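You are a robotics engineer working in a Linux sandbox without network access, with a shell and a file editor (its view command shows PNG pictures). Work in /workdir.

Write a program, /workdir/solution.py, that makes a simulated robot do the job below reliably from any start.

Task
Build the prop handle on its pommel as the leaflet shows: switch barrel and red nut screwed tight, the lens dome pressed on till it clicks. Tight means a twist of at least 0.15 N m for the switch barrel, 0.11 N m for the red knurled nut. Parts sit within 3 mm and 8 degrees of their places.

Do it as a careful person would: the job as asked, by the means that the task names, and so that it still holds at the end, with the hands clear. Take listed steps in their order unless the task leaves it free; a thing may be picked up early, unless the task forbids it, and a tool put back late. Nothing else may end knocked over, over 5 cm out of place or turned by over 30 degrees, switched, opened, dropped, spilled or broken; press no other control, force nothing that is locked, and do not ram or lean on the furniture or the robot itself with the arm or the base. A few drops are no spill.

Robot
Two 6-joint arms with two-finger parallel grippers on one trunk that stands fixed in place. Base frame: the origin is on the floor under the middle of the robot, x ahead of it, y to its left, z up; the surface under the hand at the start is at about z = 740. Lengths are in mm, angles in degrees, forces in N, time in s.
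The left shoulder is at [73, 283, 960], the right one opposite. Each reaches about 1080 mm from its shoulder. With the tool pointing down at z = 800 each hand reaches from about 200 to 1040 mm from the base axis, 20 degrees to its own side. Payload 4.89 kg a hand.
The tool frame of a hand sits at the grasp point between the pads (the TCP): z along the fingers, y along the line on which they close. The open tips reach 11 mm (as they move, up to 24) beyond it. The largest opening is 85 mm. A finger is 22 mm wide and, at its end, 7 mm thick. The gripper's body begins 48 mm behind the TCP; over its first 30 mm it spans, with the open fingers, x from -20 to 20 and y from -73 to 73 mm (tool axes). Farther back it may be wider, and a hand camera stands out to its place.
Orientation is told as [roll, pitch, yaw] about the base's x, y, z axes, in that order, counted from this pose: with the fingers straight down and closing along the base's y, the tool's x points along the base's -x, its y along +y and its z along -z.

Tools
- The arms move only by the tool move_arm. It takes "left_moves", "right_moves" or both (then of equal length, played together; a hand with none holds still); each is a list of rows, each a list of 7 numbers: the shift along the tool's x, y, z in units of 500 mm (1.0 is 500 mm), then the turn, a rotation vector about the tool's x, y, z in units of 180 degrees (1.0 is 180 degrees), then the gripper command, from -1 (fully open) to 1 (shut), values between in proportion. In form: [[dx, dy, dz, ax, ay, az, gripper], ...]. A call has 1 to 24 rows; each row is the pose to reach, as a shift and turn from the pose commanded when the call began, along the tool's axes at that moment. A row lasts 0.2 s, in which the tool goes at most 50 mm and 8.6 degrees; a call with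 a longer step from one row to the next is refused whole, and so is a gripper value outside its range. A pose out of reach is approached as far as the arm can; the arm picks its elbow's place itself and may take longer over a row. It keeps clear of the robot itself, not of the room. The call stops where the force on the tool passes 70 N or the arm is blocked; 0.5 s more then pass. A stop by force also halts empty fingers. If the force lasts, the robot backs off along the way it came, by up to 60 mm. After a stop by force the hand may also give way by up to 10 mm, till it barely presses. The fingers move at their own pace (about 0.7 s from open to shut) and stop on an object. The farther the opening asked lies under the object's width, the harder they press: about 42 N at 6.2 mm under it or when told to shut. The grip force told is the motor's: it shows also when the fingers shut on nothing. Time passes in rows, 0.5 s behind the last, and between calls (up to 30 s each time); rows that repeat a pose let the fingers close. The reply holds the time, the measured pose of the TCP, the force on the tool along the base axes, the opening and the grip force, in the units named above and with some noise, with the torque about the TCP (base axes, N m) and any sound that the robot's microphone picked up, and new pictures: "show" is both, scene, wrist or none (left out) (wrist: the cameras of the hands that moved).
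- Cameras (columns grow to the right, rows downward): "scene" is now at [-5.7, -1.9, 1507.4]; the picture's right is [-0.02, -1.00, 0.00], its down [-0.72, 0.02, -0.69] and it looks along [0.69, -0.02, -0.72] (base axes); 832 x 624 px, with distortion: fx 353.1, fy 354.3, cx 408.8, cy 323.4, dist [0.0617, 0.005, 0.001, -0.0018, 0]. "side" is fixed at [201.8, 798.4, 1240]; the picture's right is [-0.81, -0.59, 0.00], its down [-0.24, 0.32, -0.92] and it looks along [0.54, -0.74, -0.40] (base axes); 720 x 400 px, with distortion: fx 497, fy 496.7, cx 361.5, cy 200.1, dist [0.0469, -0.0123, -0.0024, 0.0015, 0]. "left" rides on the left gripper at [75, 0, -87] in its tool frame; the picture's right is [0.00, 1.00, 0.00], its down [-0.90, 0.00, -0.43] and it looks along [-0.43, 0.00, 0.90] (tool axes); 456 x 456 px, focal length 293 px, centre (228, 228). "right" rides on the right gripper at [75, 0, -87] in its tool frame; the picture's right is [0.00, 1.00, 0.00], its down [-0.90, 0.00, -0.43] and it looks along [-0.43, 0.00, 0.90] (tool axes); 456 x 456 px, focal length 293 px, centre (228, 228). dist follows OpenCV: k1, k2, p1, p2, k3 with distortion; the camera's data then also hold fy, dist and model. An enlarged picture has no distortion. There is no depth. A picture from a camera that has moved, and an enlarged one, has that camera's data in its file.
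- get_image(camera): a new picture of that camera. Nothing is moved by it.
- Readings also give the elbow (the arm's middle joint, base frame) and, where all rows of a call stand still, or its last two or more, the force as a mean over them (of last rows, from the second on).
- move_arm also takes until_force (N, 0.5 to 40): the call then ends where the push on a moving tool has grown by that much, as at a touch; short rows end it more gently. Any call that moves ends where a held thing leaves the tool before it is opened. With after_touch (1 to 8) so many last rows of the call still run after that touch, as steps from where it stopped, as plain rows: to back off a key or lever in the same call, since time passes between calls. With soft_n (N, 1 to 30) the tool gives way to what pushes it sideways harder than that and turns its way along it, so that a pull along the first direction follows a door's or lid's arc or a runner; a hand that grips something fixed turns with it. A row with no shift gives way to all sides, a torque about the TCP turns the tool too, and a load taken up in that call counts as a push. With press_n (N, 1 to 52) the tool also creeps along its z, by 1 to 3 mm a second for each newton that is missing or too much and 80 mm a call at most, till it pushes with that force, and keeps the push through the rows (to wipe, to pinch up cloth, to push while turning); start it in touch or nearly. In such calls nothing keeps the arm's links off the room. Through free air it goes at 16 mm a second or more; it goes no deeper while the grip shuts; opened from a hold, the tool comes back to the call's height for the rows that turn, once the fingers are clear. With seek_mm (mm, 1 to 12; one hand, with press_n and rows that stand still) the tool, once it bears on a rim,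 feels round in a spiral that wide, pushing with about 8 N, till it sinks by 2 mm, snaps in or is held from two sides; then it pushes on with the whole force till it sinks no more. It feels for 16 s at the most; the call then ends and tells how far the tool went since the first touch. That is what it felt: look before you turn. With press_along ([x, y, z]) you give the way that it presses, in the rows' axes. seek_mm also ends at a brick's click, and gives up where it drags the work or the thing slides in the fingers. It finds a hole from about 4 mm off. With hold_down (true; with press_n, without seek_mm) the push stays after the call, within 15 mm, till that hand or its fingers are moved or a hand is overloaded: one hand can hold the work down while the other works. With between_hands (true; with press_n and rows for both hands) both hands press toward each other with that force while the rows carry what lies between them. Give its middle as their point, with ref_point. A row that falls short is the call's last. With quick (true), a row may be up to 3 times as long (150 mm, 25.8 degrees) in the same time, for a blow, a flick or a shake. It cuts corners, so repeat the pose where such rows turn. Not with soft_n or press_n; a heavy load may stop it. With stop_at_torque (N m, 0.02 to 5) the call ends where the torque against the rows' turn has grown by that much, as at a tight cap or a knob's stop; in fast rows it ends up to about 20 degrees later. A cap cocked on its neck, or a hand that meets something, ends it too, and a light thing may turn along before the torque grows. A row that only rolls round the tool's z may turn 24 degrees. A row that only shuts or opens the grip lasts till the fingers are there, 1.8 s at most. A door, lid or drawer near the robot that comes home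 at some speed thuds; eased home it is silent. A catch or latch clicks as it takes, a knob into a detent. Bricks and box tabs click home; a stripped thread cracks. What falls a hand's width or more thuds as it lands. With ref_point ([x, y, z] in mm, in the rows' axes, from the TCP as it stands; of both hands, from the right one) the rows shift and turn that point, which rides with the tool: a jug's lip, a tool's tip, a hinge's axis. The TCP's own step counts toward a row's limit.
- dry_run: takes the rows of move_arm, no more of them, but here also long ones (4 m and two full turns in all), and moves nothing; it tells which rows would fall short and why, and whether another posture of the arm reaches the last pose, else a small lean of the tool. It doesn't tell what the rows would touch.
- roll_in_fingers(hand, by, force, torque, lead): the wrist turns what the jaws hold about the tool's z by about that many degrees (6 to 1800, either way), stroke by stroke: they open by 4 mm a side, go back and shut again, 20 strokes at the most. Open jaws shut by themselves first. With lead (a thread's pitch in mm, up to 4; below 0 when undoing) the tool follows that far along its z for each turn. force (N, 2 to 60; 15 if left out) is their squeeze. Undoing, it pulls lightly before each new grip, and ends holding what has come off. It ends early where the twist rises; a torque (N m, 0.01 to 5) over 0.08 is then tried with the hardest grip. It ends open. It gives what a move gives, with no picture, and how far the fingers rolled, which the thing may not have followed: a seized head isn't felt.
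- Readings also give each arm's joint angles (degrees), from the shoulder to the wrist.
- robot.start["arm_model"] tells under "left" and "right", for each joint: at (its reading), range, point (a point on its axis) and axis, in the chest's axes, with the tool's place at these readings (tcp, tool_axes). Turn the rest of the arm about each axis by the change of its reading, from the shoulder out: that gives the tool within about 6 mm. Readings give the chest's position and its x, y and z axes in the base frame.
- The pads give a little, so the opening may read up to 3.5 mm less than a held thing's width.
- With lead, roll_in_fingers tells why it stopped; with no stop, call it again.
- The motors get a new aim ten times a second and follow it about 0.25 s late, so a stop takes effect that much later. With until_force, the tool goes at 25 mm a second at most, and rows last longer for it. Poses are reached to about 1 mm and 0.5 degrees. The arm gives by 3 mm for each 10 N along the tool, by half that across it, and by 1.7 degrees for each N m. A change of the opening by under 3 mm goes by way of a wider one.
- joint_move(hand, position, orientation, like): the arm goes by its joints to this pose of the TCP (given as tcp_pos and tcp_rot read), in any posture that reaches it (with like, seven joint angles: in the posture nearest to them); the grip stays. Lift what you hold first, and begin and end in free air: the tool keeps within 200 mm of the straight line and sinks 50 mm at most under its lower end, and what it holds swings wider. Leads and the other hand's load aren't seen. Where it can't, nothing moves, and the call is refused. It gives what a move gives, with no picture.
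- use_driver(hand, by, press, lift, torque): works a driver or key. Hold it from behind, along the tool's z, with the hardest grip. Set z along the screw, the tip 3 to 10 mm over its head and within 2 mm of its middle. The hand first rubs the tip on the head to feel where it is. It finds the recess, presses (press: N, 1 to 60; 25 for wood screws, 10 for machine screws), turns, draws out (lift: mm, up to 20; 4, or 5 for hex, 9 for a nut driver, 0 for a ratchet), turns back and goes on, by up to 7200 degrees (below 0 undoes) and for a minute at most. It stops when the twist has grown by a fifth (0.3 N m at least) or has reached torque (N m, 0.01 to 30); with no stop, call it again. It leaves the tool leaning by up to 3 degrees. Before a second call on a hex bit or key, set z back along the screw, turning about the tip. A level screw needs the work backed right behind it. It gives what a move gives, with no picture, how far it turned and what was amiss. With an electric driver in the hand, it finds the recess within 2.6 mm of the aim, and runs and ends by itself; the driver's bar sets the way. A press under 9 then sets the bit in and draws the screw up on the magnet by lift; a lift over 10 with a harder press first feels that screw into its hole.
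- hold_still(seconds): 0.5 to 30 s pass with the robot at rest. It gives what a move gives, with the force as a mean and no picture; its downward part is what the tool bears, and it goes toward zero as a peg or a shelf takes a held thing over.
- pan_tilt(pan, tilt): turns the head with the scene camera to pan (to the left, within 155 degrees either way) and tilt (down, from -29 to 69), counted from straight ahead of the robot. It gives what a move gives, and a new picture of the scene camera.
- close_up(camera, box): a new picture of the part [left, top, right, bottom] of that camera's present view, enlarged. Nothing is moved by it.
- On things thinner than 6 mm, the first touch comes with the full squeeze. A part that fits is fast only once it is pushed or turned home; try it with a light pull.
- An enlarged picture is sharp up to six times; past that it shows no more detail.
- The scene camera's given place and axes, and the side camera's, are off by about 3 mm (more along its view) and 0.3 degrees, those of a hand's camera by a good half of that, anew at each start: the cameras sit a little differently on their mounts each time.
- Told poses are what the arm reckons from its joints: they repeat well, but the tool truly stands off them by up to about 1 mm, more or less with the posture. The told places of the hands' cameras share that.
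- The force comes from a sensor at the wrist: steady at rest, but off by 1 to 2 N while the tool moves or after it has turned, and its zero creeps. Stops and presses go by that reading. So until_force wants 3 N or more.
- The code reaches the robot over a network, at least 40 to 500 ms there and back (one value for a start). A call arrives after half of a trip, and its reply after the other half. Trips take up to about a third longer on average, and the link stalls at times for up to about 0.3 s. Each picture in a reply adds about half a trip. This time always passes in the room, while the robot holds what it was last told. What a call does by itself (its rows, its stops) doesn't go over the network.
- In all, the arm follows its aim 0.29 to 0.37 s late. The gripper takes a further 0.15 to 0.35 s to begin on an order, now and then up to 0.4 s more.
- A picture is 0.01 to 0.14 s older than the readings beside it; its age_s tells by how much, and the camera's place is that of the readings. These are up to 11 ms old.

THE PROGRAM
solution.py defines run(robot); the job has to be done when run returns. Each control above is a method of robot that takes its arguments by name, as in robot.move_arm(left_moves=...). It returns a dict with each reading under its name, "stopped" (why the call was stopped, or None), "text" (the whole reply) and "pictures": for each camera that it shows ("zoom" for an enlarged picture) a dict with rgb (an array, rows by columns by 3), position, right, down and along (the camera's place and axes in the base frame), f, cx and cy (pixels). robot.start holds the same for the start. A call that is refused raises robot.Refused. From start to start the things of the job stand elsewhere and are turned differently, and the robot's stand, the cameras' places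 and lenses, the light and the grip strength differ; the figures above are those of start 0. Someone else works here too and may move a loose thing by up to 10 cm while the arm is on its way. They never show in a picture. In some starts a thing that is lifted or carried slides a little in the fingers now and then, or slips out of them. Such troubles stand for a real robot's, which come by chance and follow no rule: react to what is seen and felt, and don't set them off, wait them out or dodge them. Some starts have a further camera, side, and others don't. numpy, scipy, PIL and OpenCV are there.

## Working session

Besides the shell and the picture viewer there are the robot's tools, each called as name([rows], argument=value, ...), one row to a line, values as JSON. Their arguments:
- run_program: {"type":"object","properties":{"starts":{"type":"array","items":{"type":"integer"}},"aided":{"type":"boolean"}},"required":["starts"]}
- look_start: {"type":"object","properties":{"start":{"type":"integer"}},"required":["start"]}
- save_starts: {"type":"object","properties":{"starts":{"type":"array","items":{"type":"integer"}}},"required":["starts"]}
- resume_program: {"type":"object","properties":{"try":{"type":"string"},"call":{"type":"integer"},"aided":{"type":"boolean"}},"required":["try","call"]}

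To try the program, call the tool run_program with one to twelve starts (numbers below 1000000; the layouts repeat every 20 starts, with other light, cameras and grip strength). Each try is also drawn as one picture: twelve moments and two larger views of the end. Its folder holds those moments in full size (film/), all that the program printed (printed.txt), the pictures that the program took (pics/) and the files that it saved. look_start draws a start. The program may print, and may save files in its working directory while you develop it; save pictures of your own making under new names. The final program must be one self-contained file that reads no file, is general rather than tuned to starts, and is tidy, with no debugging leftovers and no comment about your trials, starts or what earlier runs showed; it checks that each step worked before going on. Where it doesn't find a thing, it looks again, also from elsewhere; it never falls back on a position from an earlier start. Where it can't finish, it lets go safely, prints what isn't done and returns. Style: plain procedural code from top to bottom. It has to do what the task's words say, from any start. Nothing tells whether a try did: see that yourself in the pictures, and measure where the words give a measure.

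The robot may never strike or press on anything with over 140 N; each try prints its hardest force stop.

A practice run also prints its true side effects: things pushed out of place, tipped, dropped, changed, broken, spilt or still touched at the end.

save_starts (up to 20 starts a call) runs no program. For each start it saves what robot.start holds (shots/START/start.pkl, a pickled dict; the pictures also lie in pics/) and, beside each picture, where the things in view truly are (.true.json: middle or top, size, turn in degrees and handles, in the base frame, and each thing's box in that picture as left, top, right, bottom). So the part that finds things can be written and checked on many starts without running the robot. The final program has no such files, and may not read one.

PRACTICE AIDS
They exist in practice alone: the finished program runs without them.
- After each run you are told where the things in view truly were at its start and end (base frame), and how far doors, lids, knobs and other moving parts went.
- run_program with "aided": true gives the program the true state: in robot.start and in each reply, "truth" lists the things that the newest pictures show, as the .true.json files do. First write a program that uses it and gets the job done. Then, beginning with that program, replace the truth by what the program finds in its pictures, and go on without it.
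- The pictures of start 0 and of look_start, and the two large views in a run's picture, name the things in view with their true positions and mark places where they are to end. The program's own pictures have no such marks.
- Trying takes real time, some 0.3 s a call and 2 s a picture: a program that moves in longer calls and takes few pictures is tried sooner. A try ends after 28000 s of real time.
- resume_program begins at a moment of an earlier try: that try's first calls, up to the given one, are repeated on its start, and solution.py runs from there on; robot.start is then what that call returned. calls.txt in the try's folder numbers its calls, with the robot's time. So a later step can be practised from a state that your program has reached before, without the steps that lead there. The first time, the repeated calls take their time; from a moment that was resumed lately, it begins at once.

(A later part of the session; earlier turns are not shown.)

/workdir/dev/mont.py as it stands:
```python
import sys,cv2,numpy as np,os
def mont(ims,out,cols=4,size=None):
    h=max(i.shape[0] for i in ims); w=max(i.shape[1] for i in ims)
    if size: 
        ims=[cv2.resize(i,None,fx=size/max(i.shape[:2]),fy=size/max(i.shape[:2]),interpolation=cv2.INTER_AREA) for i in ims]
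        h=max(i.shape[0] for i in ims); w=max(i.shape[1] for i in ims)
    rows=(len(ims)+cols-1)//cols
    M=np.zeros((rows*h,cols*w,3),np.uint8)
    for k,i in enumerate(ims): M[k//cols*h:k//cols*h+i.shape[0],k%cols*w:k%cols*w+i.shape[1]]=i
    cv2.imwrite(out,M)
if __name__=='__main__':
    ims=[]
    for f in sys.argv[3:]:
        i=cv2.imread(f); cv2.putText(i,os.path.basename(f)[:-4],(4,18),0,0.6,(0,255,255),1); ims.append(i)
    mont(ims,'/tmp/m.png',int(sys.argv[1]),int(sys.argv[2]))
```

```bash
cd /workdir; d=$(ls -d runs/* | tail -1); echo $d; grep -v '^ *$' $d/printed.txt | sed "s/, '')/)/g"
```

```text
runs/009_start0
(149.9, 0.08, 3.7) (149.9, 0.07, 3.5) (-90.0, -0.03, -3.0) [787.0, -2.4, 990.0]
(149.9, 0.04, 3.1) (149.8, 0.04, 3.2) (-90.0, -0.05, -2.8) [787.1, -2.4, 989.2]
(150.2, 0.05, 3.2) (150.2, 0.06, 3.2) (-90.1, 0.01, -3.4) [787.4, -2.3, 988.9]
stop t 152.9 [787.1, -2.4, 989.0] yaw 141.5 err [-0.3  0.   0. ] [ -0.2   0.  111.4] F [1.0, 0.3, 0.0] Tz -0.07 gap 7.6 41.9 stopped in row 3 (right hand): the torque grew by the amount asked; the commanded pose is now the measured one
[('white', [788.0, -2.0, 779.0], -84.0, [775.0, 783.0]), ('switc', [789.0, -4.0, 944.0], 50.0, [889.0, 1000.0])]
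(138.7, 0.0, -0.5) (135.7, 0.03, 0.0) (133.1, 0.09, 0.5) (129.9, 0.06, 0.0) (126.9, 0.05, 0.2) (123.8, 0.02, -0.1) (120.9, 0.07, -0.6) (118.1, 0.08, -0.4) (115.2, 0.11, -0.3) (112.0, 0.13, -1.1) (108.8, 0.11, 0.1) (106.1, 0.09, -0.1) [('white', [788.0, -2.0, 779.0], -91.0, [775.0, 783.0]), ('switc', [789.0, -4.0, 944.0], 43.0, [889.0, 1000.0])]
open (105.6, -0.01, -0.3)
[('white', [788.0, -2.0, 779.0], -91.0, [775.0, 783.0]), ('switc', [789.0, -4.0, 944.0], 43.0, [889.0, 1000.0])]
up t 173.0 [700.2, -99.9, 1049.8] yaw 0.4 err [ 0.2  0.1 -0.2] [-0.1 -0.2  0.4] F [3.5, -6.7, -3.1] Tz -0.06 gap 85.2 0.1
seen [ 637.46 -331.84  759.02] 0.5447417310002625
pre t 178.4 [635.9, -331.9, 797.1] yaw 0.5 err [-1.6 -0.1 -0.2] [-0.   0.1  0.1] F [2.7, -6.0, -2.9] Tz -0.05 gap 45.2 0.0
down t 179.9 [636.1, -332.2, 777.3] yaw 0.5 err [-1.4 -0.4 -0. ] [0.  0.  0.1] F [0.8, -0.3, -0.8] Tz 0.01 gap 45.2 0.0
shut t 181.8 [636.0, -332.2, 777.2] yaw 0.5 err [-1.5 -0.4 -0.1] [0.  0.  0.1] F [1.1, -0.3, -0.8] Tz 0.0 gap 28.8 42.4
in hand [-1.3   0.38 18.28] [-2.11  0.06 19.72] [-0.2  -0.61] 0.5239890632388494
over t 187.7 [785.9, -2.6, 1028.9] yaw 0.5 err [ 0.3 -0.5  0.2] [0.  0.  0.1] F [0.5, -0.8, -0.5] Tz 0.0 gap 28.8 41.6
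on t 191.4 [785.6, -2.3, 1011.2] yaw 0.5 err [ 0.  -0.2  7.5] [-0.   0.1  0.1] F [0.5, 0.2, -0.4] Tz -0.02 gap 28.8 41.7 stopped in row 15 (right hand): the force on the tool changed by as much as was asked; the commanded pose now lies on the row's line, as far along as the tool got
[('white', [788.0, -2.0, 779.0], -91.0, [775.0, 783.0]), ('switc', [790.0, -4.0, 944.0], 43.0, [889.0, 1000.0]), ('red k', [788.0, -2.0, 991.0], 45.0, [985.0, 997.0])]
first t 193.7 [786.0, -2.7, 1011.0] yaw -99.7 err [ 0.4 -0.6  0.1] [-0.  -0.1 -0.1] F [3.3, -5.4, -3.0] Tz -0.06 gap 28.8 41.7
(150.1, 0.06, 3.3) (150.1, 0.05, 4.5) (-90.1, -0.04, -3.5) [786.9, -3.2, 1009.5]
(150.3, 0.05, 2.9) (150.2, 0.06, 2.8) (-90.1, -0.08, -3.1) [786.4, -3.2, 1008.9]
(150.4, 0.02, 2.4) (150.3, 0.03, 3.0) (-89.7, -0.05, -3.1) [786.6, -3.0, 1008.6]
(149.9, 0.06, 2.3) (149.9, 0.06, 2.3) (-90.2, -0.04, -2.4) [786.5, -2.6, 1007.2]
(150.2, 0.03, 3.5) (150.1, 0.04, 3.8) (-90.0, -0.06, -3.3) [786.0, -3.0, 1006.8]
(150.1, 0.04, 3.6) (149.6, 0.06, 3.2) (-90.4, -0.04, -2.8) [786.1, -2.9, 1005.7]
(150.4, 0.05, 2.7) (150.3, 0.05, 2.4) (-89.9, -0.02, -3.1) [786.3, -2.6, 1005.1]
(150.4, 0.06, 2.8) (150.3, 0.06, 2.7) (-89.8, -0.06, -3.9) [786.8, -2.8, 1004.3]
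stop t 296.4 [786.5, -2.6, 1003.6] yaw 16.3 err [ 0.9 -0.5  0. ] [  0.2  -0.1 106.3] F [0.7, -1.3, -0.2] Tz -0.15 gap 28.4 41.6 stopped in row 3 (right hand): the torque grew by the amount asked; the commanded pose is now the measured one
[('white', [787.0, -2.0, 779.0], -84.0, [775.0, 783.0]), ('switc', [788.0, -4.0, 944.0], 45.0, [888.0, 1000.0]), ('red k', [786.0, -3.0, 983.0], 52.0, [977.0, 990.0])]
(13.8, 0.02, -0.1) (10.7, 0.05, -0.4) (8.0, 0.15, -1.1) (5.2, 0.16, -0.5) (2.2, 0.19, -1.0) (-1.1, 0.17, -0.5) (-3.5, 0.3, -0.6) (-6.2, 0.47, -0.9) (-9.5, 0.41, -1.3) (-12.5, 0.37, -1.1) (-15.7, 0.3, -1.2) (-18.7, 0.23, -1.7) (-21.8, 0.21, -1.8) (-24.5, 0.31, -1.7) (-27.4, 0.45, -1.5) (-30.3, 0.44, -1.1) (-33.5, 0.39, -2.0) (-36.7, 0.31, -2.1) (-39.6, 0.23, -1.3) (-42.9, 0.19, -2.7) (-48.5, 0.4, -1.6) (-54.6, 0.39, -2.1) (-60.7, 0.25, -2.3) (-66.8, 0.15, -2.7) (-72.4, 0.33, -2.1) (-78.4, 0.36, -3.7) (-84.7, 0.21, -2.9) (-90.6, 0.21, -3.4) (-96.4, 0.46, -3.7) (-102.5, 0.31, -3.3) (-108.9, 0.19, -3.5) (-114.8, 0.29, -4.2) (-120.5, 0.39, -4.4) (-126.6, 0.26, -3.4) (-133.0, 0.16, -3.7) (-138.4, 0.39, -4.2) (-144.6, 0.36, -4.5) [('white', [787.0, -2.0, 779.0], -91.0, [775.0, 783.0]), ('switc', [789.0, -4.0, 944.0], 30.0, [889.0, 1000.0]), ('red k', [788.0, -2.0, 983.0], 31.0, [977.0, 989.0])]
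open (-145.1, -0.08, -4.0)
[('white', [787.0, -2.0, 779.0], -91.0, [775.0, 783.0]), ('switc', [789.0, -4.0, 944.0], 30.0, [889.0, 1000.0]), ('red k', [788.0, -2.0, 983.0], 32.0, [977.0, 989.0])]
```

```bash
cd /workdir && ls -la . dev runs && cat dev/v1.py
```

```text
.:
total 48
drwxr-xr-x  7 agent agent  4096 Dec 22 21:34 .
drwxr-xr-x 22 root  root   4096 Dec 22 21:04 ..
drwxr-xr-x  2 agent agent  4096 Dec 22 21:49 dev
drwxr-xr-x  2 agent agent  4096 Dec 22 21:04 pics
drwxr-xr-x 15 agent agent  4096 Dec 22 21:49 runs
drwxr-xr-x 22 agent agent  4096 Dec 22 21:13 shots
-rw-r--r--  1 agent agent 15112 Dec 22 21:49 solution.py
drwxr-xr-x  3 agent agent  4096 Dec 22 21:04 start0

dev:
total 80
drwxr-xr-x 2 agent agent 4096 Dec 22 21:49 .
drwxr-xr-x 7 agent agent 4096 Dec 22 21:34 ..
-rw-r--r-- 1 agent agent 2404 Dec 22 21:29 calib.py
-rw-r--r-- 1 agent agent 1249 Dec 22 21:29 calib2.py
-rw-r--r-- 1 agent agent 3827 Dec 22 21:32 calib3.py
-rw-r--r-- 1 agent agent 3081 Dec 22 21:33 calib4.py
-rw-r--r-- 1 agent agent 2545 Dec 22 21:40 calib5.py
-rw-r--r-- 1 agent agent 1317 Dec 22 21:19 e1.py
-rw-r--r-- 1 agent agent  687 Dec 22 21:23 e2.py
-rw-r--r-- 1 agent agent 1400 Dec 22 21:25 e3.py
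-rw-r--r-- 1 agent agent  936 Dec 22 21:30 e4.py
-rw-r--r-- 1 agent agent 2984 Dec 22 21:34 e5.py
-rw-r--r-- 1 agent agent 2415 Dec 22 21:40 e6.py
-rw-r--r-- 1 agent agent 1753 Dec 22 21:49 e7.py
-rw-r--r-- 1 agent agent 3178 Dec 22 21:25 lib0.py
-rw-r--r-- 1 agent agent 3566 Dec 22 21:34 lib1.py
-rw-r--r-- 1 agent agent  769 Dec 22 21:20 mont.py
-rw-r--r-- 1 agent agent 1328 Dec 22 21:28 util.py
-rw-r--r-- 1 agent agent 5905 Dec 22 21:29 v1.py

runs:
total 60
drwxr-xr-x 15 agent agent 4096 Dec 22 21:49 .
drwxr-xr-x  7 agent agent 4096 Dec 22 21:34 ..
drwxr-xr-x  4 agent agent 4096 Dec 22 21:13 002_start0
drwxr-xr-x  4 agent agent 4096 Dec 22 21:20 003_start0
drwxr-xr-x  4 agent agent 4096 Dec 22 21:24 004_start0
drwxr-xr-x  4 agent agent 4096 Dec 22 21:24 004_start19
drwxr-xr-x  4 agent agent 4096 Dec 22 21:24 004_start4
drwxr-xr-x  4 agent agent 4096 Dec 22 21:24 004_start8
drwxr-xr-x  4 agent agent 4096 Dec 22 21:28 005_start1
drwxr-xr-x  4 agent agent 4096 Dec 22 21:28 005_start10
drwxr-xr-x  4 agent agent 4096 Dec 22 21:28 005_start13
drwxr-xr-x  4 agent agent 4096 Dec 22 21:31 006_start0
drwxr-xr-x  4 agent agent 4096 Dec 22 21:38 007_start0
drwxr-xr-x  4 agent agent 4096 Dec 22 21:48 008_start0
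drwxr-xr-x  4 agent agent 4096 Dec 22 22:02 009_start0
import cv2
import numpy as np
from scipy.spatial.transform import Rotation
cv2.setNumThreads(1)
rng = np.random.default_rng(0)
X,Y,Z=np.eye(3)
def unit(v):
    v=np.asarray(v,float); return v/np.maximum(np.linalg.norm(v,axis=-1,keepdims=True),1e-12)
def turn(v): return Rotation.from_rotvec(np.radians(v)).as_matrix()
def frame(p=(0,0,0),R=np.eye(3)):
    T=np.eye(4); T[:3,:3]=R; T[:3,3]=p; return T
inv=np.linalg.inv
def apply(T,P): return np.asarray(P,float)@T[:3,:3].T+T[:3,3]
def make_view(rgb,camera,f,centre):
    tone=cv2.GaussianBlur(np.sqrt(rgb.astype(np.float32)+8),(0,0),0.9)
    grey=tone.mean(2,keepdims=True)
    tone=grey+1.5*(tone-grey)
    gx,gy=cv2.Sobel(tone,-1,1,0),cv2.Sobel(tone,-1,0,1)
    noise=np.median(np.sqrt((gx**2+gy**2).sum(2))[::3,::3])+0.05
    return dict(rgb=rgb,camera=camera,f=f,centre=np.array(centre)-0.5,gx=gx/noise,gy=gy/noise,noise=noise)
def project(view,P):
    q=apply(inv(view['camera']),P)
    return view['centre']+view['f']*q[...,:2]/np.maximum(q[...,2:],1)
def sample(image,uv):
    uv=np.asarray(uv,np.float32)
    return cv2.remap(image,uv[...,0],uv[...,1],cv2.INTER_LINEAR)
def arc(r,h,lo=-np.pi,hi=np.pi,step=1.2,centre=(0,0)):
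    n=int(round(r*(hi-lo)/step)); a=lo+(np.arange(n)+.5)*(hi-lo)/max(n,1)
    return np.stack([centre[0]+r*np.cos(a),centre[1]+r*np.sin(a),h+0*a,-np.sin(a),np.cos(a),0*a],1)
def line(a,b,step=1.2):
    a,b=np.array(a,float),np.array(b,float); n=int(round(np.linalg.norm(b-a)/step))
    s=(np.arange(n)[:,None]+.5)/max(n,1)
    return np.hstack([a+s*(b-a),unit(b-a)+0*s])
def lathe_edges(profile,eye,step=1.2):
    r,h=np.array(profile,float).T
    nr,nh=np.diff(h),-np.diff(r); az=np.arctan2(eye[1],eye[0])
    half=np.arccos(np.clip((nr*r[:-1]-nh*(eye[2]-h[:-1]))/np.maximum(nr*np.hypot(*eye[:2]),1e-9),-1,1))
    bend=np.abs(np.diff(np.arctan2(nh,nr)))
    out=[]
    for k in range(1,len(r)-1):
        lo,hi=sorted(half[k-1:k+1])
        spans=[(-hi,hi)] if bend[k-1]>0.4 else [(lo,hi),(-hi,-lo)]
        out+=[arc(r[k],h[k],az+a,az+b,step) for a,b in spans]
    for k in np.flatnonzero((half>0)&(half<np.pi)):
        for a in (az-half[k],az+half[k]):
            out.append(line(*[(r[j]*np.cos(a),r[j]*np.sin(a),h[j]) for j in (k,k+1)],step))
    return out
def edge_table(view,P,D,reach):
    uv=project(view,P); t=unit(project(view,P+.1*D)-uv); n=t[:,::-1]*[1,-1]
    s=np.arange(-reach-1,reach+2.)
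    at=uv[:,None]+s[:,None]*n[:,None]
    gx,gy=[sum(sample(view[g],at+k*t[:,None]) for k in(-2,0,2))/3 for g in('gx','gy')]
    across=np.linalg.norm(gx*n[:,None,:1]+gy*n[:,None,1:],axis=2)
    along=np.linalg.norm(gx*t[:,None,:1]+gy*t[:,None,1:],axis=2)[:,1:-1]
    a,b,c=across[:,:-2],across[:,1:-1],across[:,2:]
    peak=(b>a)&(b>=c)&(b>1.5)&(along<.5*b)
    offset=s[1:-1]+.5*(a-c)/np.minimum(a-2*b+c,-1e-6)
    strength=np.where(peak,b*b/(b*b+9),0)
    index=np.arange(b.shape[1])
    before=np.maximum.accumulate(np.where(peak,index,-9999),1)
    after=np.minimum.accumulate(np.where(peak,index,9999)[:,::-1],1)[:,::-1]
    near=np.clip(np.where(index-before<after-index,before,after),0,index[-1])
    return uv,n,np.take_along_axis(np.where(peak,offset,0),near,1),np.take_along_axis(strength,near,1)
def nudged(T,d):
    return frame(T[:3,3]+d[:3],turn(d[3:])@T[:3,:3])
def fit(edges,views,guess,spread,rounds=3,tries=40,hidden=None):
    basis=np.diag(spread) if np.ndim(spread)==1 else spread
    state=np.zeros(len(basis)); score=0
    for k in range(rounds):
        width=0.45**k if k<rounds-1 else 0.1**(rounds>1)
        T=nudged(guess,state@basis); seen=[]
        for view in views:
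            eye=view['camera'][:3,3]
            E=edges(apply(inv(T),eye)); P,D=apply(T,E[:,:3]),E[:,3:]@T[:3,:3].T
            uv=project(view,P); ok=((uv>2)&(uv<np.array(view['rgb'].shape[1::-1])-3)).all(1)
            if hidden: ok&=~hidden(view,P)
            P,D,uv=P[ok],D[ok],uv[ok]
            moves=basis[:,None,:3]+np.cross(np.radians(basis[:,None,3:]),P-T[:3,3])
            if len(P)>5: seen.append((view,P,D,(project(view,P+.001*moves)-uv)*1000))
        if not seen: return T,0.
        size=width*np.sqrt(np.mean(np.concatenate([(s[3]**2).sum((0,2)) for s in seen]))/2)
        reach=int(np.clip(3*size+4,6,110))
        J,offset,strength=[],[],[]
        for view,P,D,flow in seen:
            uv,n,o,s=edge_table(view,P,D,reach)
            J.append((flow*n).sum(2).T); offset.append(o); strength.append(s)
        J,offset,strength=map(np.concatenate,(J,offset,strength))
        rows=np.arange(len(J)); JJ=(J[:,:,None]*J[:,None]).reshape(len(J),-1)
        def match(steps,sigma):
            d=steps@J.T; col=np.clip(np.rint(d).astype(int)+reach,0,2*reach)
            miss=offset[rows,col]-d
            return miss,strength[rows,col]*np.exp(-.5*(miss/sigma)**2)
        steps=rng.normal(size=(tries,len(basis)))*width; steps[0]=0
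        first=np.geomspace(1.5,max(1.5,.6*size),tries)[:,None]
        for i in range(14):
            sigma=first**max(0,1-i/10)
            miss,w=match(steps,sigma)
            prior=sigma**2*len(J)/100
            A=(w@JJ).reshape(tries,len(basis),-1)+prior[...,None]*np.eye(len(basis))
            steps+=np.linalg.solve(A,((w*miss)@J-prior*(state+steps))[...,None])[...,0]
        scores=match(steps,1.)[1].mean(1)
        best=np.argmax(scores-.005*((state+steps)**2).sum(1))
        state+=steps[best]; score=scores[best]
    return nudged(guess,state@basis),score
def draw(view,edges,T,im=None,col=(0,0,255)):
    if im is None: im=np.ascontiguousarray((255*(view['rgb'][:,:,::-1]/255.)**.7).astype(np.uint8))
    E=edges(apply(inv(T),view['camera'][:3,3]))
    for u in project(view,apply(T,E[:,:3])):
        if abs(u).max()<5000: cv2.circle(im,(int(round(u[0]*16)),int(round(u[1]*16))),14,col,-1,cv2.LINE_AA,4)
    return im
def told(c):
    R=np.array([c['right'],c['down'],c['along']]).T; U,_,V=np.linalg.svd(R)
    return frame(c['position'],U@V)
```

```bash
cd /workdir && cat dev/lib0.py dev/lib1.py dev/util.py dev/e5.py
```

```text
import numpy as np, cv2, time, pickle
from scipy.spatial.transform import Rotation
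DOWN = np.diag([-1.0, 1.0, -1.0])
def rot(v): return Rotation.from_rotvec(np.radians(np.array(v,float))).as_matrix()
def rpy(r,p,y): return Rotation.from_euler('xyz',[r,p,y],degrees=True).as_matrix()@DOWN
S={}
def pose(hand,r=None):
    r=r or S['r']
    return np.array(r[hand+'_tcp_pos']), rpy(*r[hand+'_tcp_rot'])
def gcmd(gap): return float(np.clip(1-2*gap/85,-1,1))
def brief(hand,tag=''):
    r=S['r']
    extra=[l for l in r['text'].split('\n') if not l.startswith(('t:','left_','right_','chest','head'))]
    print(tag,hand,'t',r['t'],r[hand+'_tcp_pos'],r[hand+'_tcp_rot'],'F',r[hand+'_contact_force'],'T',r[hand+'_ft_torque'],'gap',r[hand+'_finger_gap'],r[hand+'_gripper_force'],'stop',r['stopped'],extra)
def move(robot,hand,p=None,R=None,gap=None,step=45,turn=8,hold=0,**kw):
    if gap is not None: S[hand+'gap']=gap
    g=gcmd(S.get(hand+'gap',85))
    while True:
        p0,R0=pose(hand)
        pp=p0 if p is None else np.array(p,float); RR=R0 if R is None else R
        d=R0.T@(pp-p0); w=np.degrees(Rotation.from_matrix(R0.T@RR).as_rotvec())
        n=max(1,int(np.ceil(max(np.linalg.norm(d)/step,np.linalg.norm(w)/turn))))
        rows=[[*map(float,d*i/n/500),*map(float,w*i/n/180),g] for i in range(1,min(n,24)+1)]
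        rows=(rows+[rows[-1]]*hold)[:24]
        S['r']=robot.move_arm(**{hand+'_moves':rows},**kw)
        if n<=24 or S['r']['stopped']: return S['r']
def project(c,P):
    d=np.asarray(P,float)-np.array(c['position'])
    z=d@np.array(c['along']); x=d@np.array(c['right'])/z; y=d@np.array(c['down'])/z
    if c.get('dist') is not None:
        k1,k2,p1,p2,k3=c['dist']; r2=x*x+y*y; s=1+k1*r2+k2*r2**2+k3*r2**3
        x,y=x*s+2*p1*x*y+p2*(r2+2*x*x), y*s+p1*(r2+2*y*y)+2*p2*x*y
    return np.stack([c['cx']+c['f']*x,c['cy']+c.get('fy',c['f'])*y],-1)
def handcam(robot,hand):
    c=robot.start['pictures'][hand] if robot.start.get('pictures') and hand in robot.start['pictures'] else None
    p,R=pose(hand)
    return dict(position=p+R@[75,0,-87],right=R@[0,1,0],down=R@[-.9026,0,-.4305],along=R@[-.4305,0,.9026],f=c['f'] if c else 293,cx=228,cy=228)
def zoom(robot,hand,P,half):
    c=handcam(robot,hand); u=project(c,P); h=half*c['f']/((np.array(P)-c['position'])@c['along'])
    r=robot.close_up(camera=hand,box=[float(x) for x in (u[0]-h,u[1]-h,u[0]+h,u[1]+h)])
    return r
def rough_holder(c):
    xs,ys=np.meshgrid(np.arange(550,950,2.),np.arange(-250,250,2.),indexing='ij')
    u=project(c,np.stack([xs,ys,xs*0+769],-1)).astype(np.float32)
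    im=cv2.remap(c['rgb'],u[...,0],u[...,1],1).astype(np.float32)
    im/=np.median(im,(0,1))
    m=cv2.blur(np.clip(im[...,0]-im[...,2],0,0.6),(35,35))
    k=np.unravel_index(m.argmax(),m.shape); return np.array([xs[k],ys[k],769])
class Log:
    def __init__(s,robot): s._r=robot; s.start=robot.start; s.Refused=robot.Refused; s.f=open('log.pkl','wb'); pickle.dump(('start',{},robot.start),s.f)
    def __getattr__(s,n):
        def f(**kw):
            r=getattr(s._r,n)(**kw); pickle.dump((n,kw,r),s.f); s.f.flush(); return r
        return f
    def note(s,*a): pickle.dump(('note',a,{}),s.f); s.f.flush()
MOUNT=frame([75,0,-87.5],np.array([[0,1,0],[-np.cos(np.radians(25.5)),0,-np.sin(np.radians(25.5))],[-np.sin(np.radians(25.5)),0,np.cos(np.radians(25.5))]]).T)
def padm(yi=42.6,yo=49,zt=10.8,zr=-26.25,xf=11,xb=-11,zt2=7.1,yi2=43.9,zp=-48,xp=9.3,zr2=-26.55):
    E=[]
    for s in(1,-1):
        E+=[line((xb,s*yi,zr+1),(xb,s*yi,zt-3)),line((xb+3,s*yi,zt),(xf-4,s*yi,zt),.7),line((xf,s*(yi+1),zt2),(xf,s*(yo-.5),zt2),.4),
            line((xf,s*yo,zt-4),(xf,s*yo,zr+2)),line((xf,s*yi2,zt-4),(xf,s*yi2,zr+2)),line((xb,s*(yi+.5),zr),(xb,s*(yi+3.5),zr),.4),
            line((xp,s*9,zp),(xp,s*14,zp),.4),line((xf,s*44.5,zr2),(xf,s*48.5,zr2),.4)]
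    E=np.vstack(E); return lambda eye:E
def tipm(eye): return np.vstack(lathe_edges([(0,-25),(3.95,-25),(3.95,-2.15),(3.05,0),(0,0)],eye,.4))
def octa(r,h,step=2):
    c=[(r*np.cos(k*np.pi/4),r*np.sin(k*np.pi/4),h) for k in range(9)]
    return [line(c[k],c[k+1],step) for k in range(8)]
def holdm(eye): return np.vstack(octa(45,0)+octa(18.5,2.6))
def ringm(r,H,c,cz,rh=5.35,rb=4.5,hz=.85):
    prof=[(0,-H/2),(r-c,-H/2),(r,-H/2+cz),(r,H/2-cz),(r-c,H/2),(0,H/2)] if c>0 else [(0,-H/2),(r,-H/2),(r,H/2),(0,H/2)]
    return lambda eye: np.vstack(lathe_edges(prof,eye)+[arc(rh,H/2,step=.7),arc(rb,H/2-hz,step=.7)])
def domem(r=10.5,H=17,h0=6.8):
    a=np.linspace(0,np.pi/2,10)
    prof=[(0,-H/2),(r,-H/2)]+list(zip(r*np.cos(a),h0-H/2+(H-h0)*np.sin(a)))
    return lambda eye: np.vstack(lathe_edges(prof,eye,.6)+[arc(r,h0-H/2,np.arctan2(eye[1],eye[0])-1.3,np.arctan2(eye[1],eye[0])+1.3,.6)])
def barm(eye): return np.vstack(lathe_edges([(0,-55.5),(17.75,-55.5),(17.75,-18.3),(17,-17.5),(0,-17.5)],eye)+lathe_edges([(0,-17),(3.95,-17),(3.95,53.35),(3.05,55.5),(0,55.5)],eye))
FIX={}; AIM={}; GAP={}
def meas(h): p,R=pose(h); return frame(p,R)
def calibrate(robot,h):
    c=robot.get_image(camera=h)['pictures'][h]
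    K,s=fit(padm(),[make_view(c['rgb'],MOUNT,c['f'],(c['cx'],c['cy']))],frame(),[2,2,2,.3,.3,.3])
    FIX[h]=inv(K)@MOUNT; AIM[h]=meas(h); GAP[h]=85
def look(robot,h,P,half):
    C=meas(h)@FIX[h]; q=apply(inv(C),P); u=228+293.4*q[:2]/q[2]; w=half*293.4/q[2]; u=np.clip(u,w,456-w)
    c=robot.close_up(camera=h,box=[float(x) for x in (u[0]-w,u[1]-w,u[0]+w,u[1]+w)])['pictures']['zoom']
    tool=told(c)@inv(MOUNT); tool[:3,3]=meas(h)[:3,3]
    return make_view(c['rgb'],tool@FIX[h],c['f'],(c['cx'],c['cy']))
def rv(R): return np.degrees(Rotation.from_matrix(R).as_rotvec())
def say(h,tag=''):
    r=S['r']; M=meas(h)
    extra=[l[:230] for l in r['text'].split('\n') if not l.startswith(('t:','left_','right_','chest','head','right joints','left joints'))]
    print(tag,'t',r['t'],r[h+'_tcp_pos'],'yaw',r[h+'_tcp_rot'][2],'err',np.round(M[:3,3]-AIM[h][:3,3],1),np.round(rv(M[:3,:3]@AIM[h][:3,:3].T),1),'F',r[h+'_contact_force'],'Tz',r[h+'_ft_torque'][2],'gap',r[h+'_finger_gap'],r[h+'_gripper_force'],*extra)
def go(robot,h,p=None,R=None,gap=None,step=45,ang=8,hold=0,tag=None,**kw):
    if gap is not None: GAP[h]=gap
    g=gcmd(GAP[h]); A=AIM[h]
    T=frame(A[:3,3] if p is None else p,A[:3,:3] if R is None else R)
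    D=inv(A)@T; d=D[:3,3]; w=rv(D[:3,:3])
    n=max(1,int(np.ceil(max(np.linalg.norm(d)/step,np.linalg.norm(w)/ang)-1e-6)))
    rows=[[*map(float,np.round(d*i/n/500,8)),*map(float,np.round(w*i/n/180,8)),g] for i in range(1,n+1)]
    S['r']=robot.move_arm(**{h+'_moves':rows+[rows[-1]]*hold},**kw); AIM[h]=T
    if tag is not None: say(h,tag)
    if S['r']['stopped'] or 'press_n' in kw: AIM[h][2,3]=meas(h)[2,3]
    return S['r']
def tipz(gap): return 24.6-57.15+np.sqrt(57.15**2-((gap-10)/2)**2)
import json,cv2,numpy as np,sys,glob,pickle,os
sys.path.insert(0,'/workdir/dev')
from mont import mont
def load(f):
    c=json.load(open(f[:-4]+'.json')); c={k:(np.array(v) if isinstance(v,list) else v) for k,v in c.items()}
    c['rgb']=cv2.imread(f)[:,:,::-1].copy(); return c
def ray(c,u):
    d=c['along']+c['right']*(u[0]-c['cx'])/c['f']+c['down']*(u[1]-c['cy'])/c.get('fy',c['f']); return d/np.linalg.norm(d)
def tri(obs):
    A=np.zeros((3,3));b=np.zeros(3)
    for c,u in obs:
        d=ray(c,u);M=np.eye(3)-np.outer(d,d);A+=M;b+=M@c['position']
    return np.linalg.solve(A,b)
def onz(c,u,z):
    d=ray(c,u); return c['position']+d*(z-c['position'][2])/d[2]
def truth(s):
    d={}
    for f in sorted(glob.glob(f'/workdir/shots/{s%20}/pics/*.true.json')):
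        for t in json.load(open(f))['things']: d[(t['name'],tuple(t['centre']))]=t
    return list(d.values())
def readlog(d):
    out=[]
    with open(f'/workdir/runs/{d}/log.pkl','rb') as f:
        while True:
            try: out.append(pickle.load(f))
            except EOFError: return out
def shots(d):
    note=None;last=None;out=[]
    for n,kw,r in readlog(d):
        if n=='note': note=kw; continue
        if 'left_tcp_pos' in r: last=r
        if n in('close_up','get_image'): out.append((note,last,list(r['pictures'].values())[0]))
    return out
np.set_printoptions(precision=2,suppress=True)
def pick(robot,h,P,m,D,H,top=960):
    P=np.array(P,float)
    go(robot,h,[P[0],P[1],top],gap=D+16); go(robot,h,P+[0,0,65],hold=1)
    T,s=fit(m,[look(robot,h,P,D/2+10)],frame(P),[3,3,1,2,2,0],rounds=4); print('seen',T[:3,3],s)
    z=P[2]-H/2+1.5+tipz(D)
    go(robot,h,[T[0,3],T[1,3],z+20],tag='pre'); go(robot,h,[T[0,3],T[1,3],z],step=5,until_force=6,tag='down')
    G=inv(meas(h))@T
    go(robot,h,gap=0,tag='shut'); go(robot,h,[T[0,3],T[1,3],top])
    return G
def inhand(robot,h,G,m,D):
    T,s=fit(m,[look(robot,h,(meas(h)@G)[:3,3],D/2+8)],meas(h)@G,[1,1,1,2,2,0]); G2=inv(meas(h))@T
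    print('in hand',G[:3,3],G2[:3,3],np.degrees(G2[:2,2]),s); return G2
def run(robot):
    robot=Log(robot)
    S['r']=robot.start; h='right'; calibrate(robot,h)
    tip=np.array([787,-2,899.])
    V=[]
    for d in[(-10,-30,50),(-10,30,50)]:
        go(robot,h,tip+d,rpy(0,0,0),hold=1,tag='look'); V.append(look(robot,h,tip,20))
    U,s=fit(tipm,V,frame(tip),[2,2,2,.1,.1,0],rounds=4); tip=U[:3,3]; print('tip',tip,s)
    for d in[(0,0,50),(0,0,49),(0,0,48),(1,0,48),(1,0,48),(0,0,50),(0,0,49)]: go(robot,h,tip+d,tag='small')
    for d in[(0,0,48),(0,0,45),(1,0,45),(1,.3,45),(0,0,60)]: go(robot,h,tip+d,until_force=5,tag='guarded')
    m=ringm(14.5,8,.6,.7); G=pick(robot,h,[706,-124,755],m,29,8)
    go(robot,h,tip+[0,0,45],hold=1); G=inhand(robot,h,G,m,29)
    off=-AIM[h][:3,:3]@G[:3,3]+[0,0,4]
    go(robot,h,tip+off+[0,0,4],tag='over'); go(robot,h,tip+off+[0,0,-12],step=2,until_force=5,tag='on')
    go(robot,h,tip+off+[0,0,-64],step=5,until_force=8,tag='down'); robot.get_image(camera=h)
    go(robot,h,gap=45,tag='open'); go(robot,h,tip+[0,0,80]); robot.get_image(camera=h)
    P=np.array([642,-217,806.5])
    go(robot,h,P+[0,0,170]); V=[]
    for d in[(-10,-30,100),(-10,30,100)]:
        go(robot,h,P+d,hold=1); V.append(look(robot,h,P+[0,0,55],20))
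    U,s=fit(tipm,V,frame(P+[0,0,55.5]),[2,2,2,.1,.1,0],rounds=4); B=U[:3,3]; print('barrel tip',B,s)
    go(robot,h,B+[0,0,35],gap=25); go(robot,h,B+[0,0,-10],step=5,until_force=6,tag='down'); go(robot,h,gap=0,tag='shut')
    go(robot,h,B+[0,0,170]); go(robot,h,tip+[0,0,110],tag='over'); robot.get_image(camera=h)
    c=robot.start['pictures']['scene']; u=project0(c,tip+[0,0,30]); box=[float(x) for x in(u[0]-69,u[1]-52,u[0]+69,u[1]+52)]
    robot.close_up(camera='scene',box=box)
    go(robot,h,tip+[0,0,85],step=1.5,until_force=5,tag='touch')
    go(robot,h,hold=5,press_n=8,tag='press')
    print([t for t in robot.close_up(camera='scene',box=box)['truth'] if t['name'][:3] in('swi','whi')])
    go(robot,h,R=rpy(0,0,-120),ang=20,press_n=6,tag='turn')
    print([t for t in robot.close_up(camera='scene',box=box)['truth'] if t['name'][:3] in('swi','whi')])
    S['r']=robot.roll_in_fingers(hand=h,by=720,lead=1.25,force=30,torque=0.2); say(h,'roll'); print(S['r']['text'])
    print([t for t in robot.close_up(camera='scene',box=box)['truth'] if t['name'][:3] in('swi','whi')])
```

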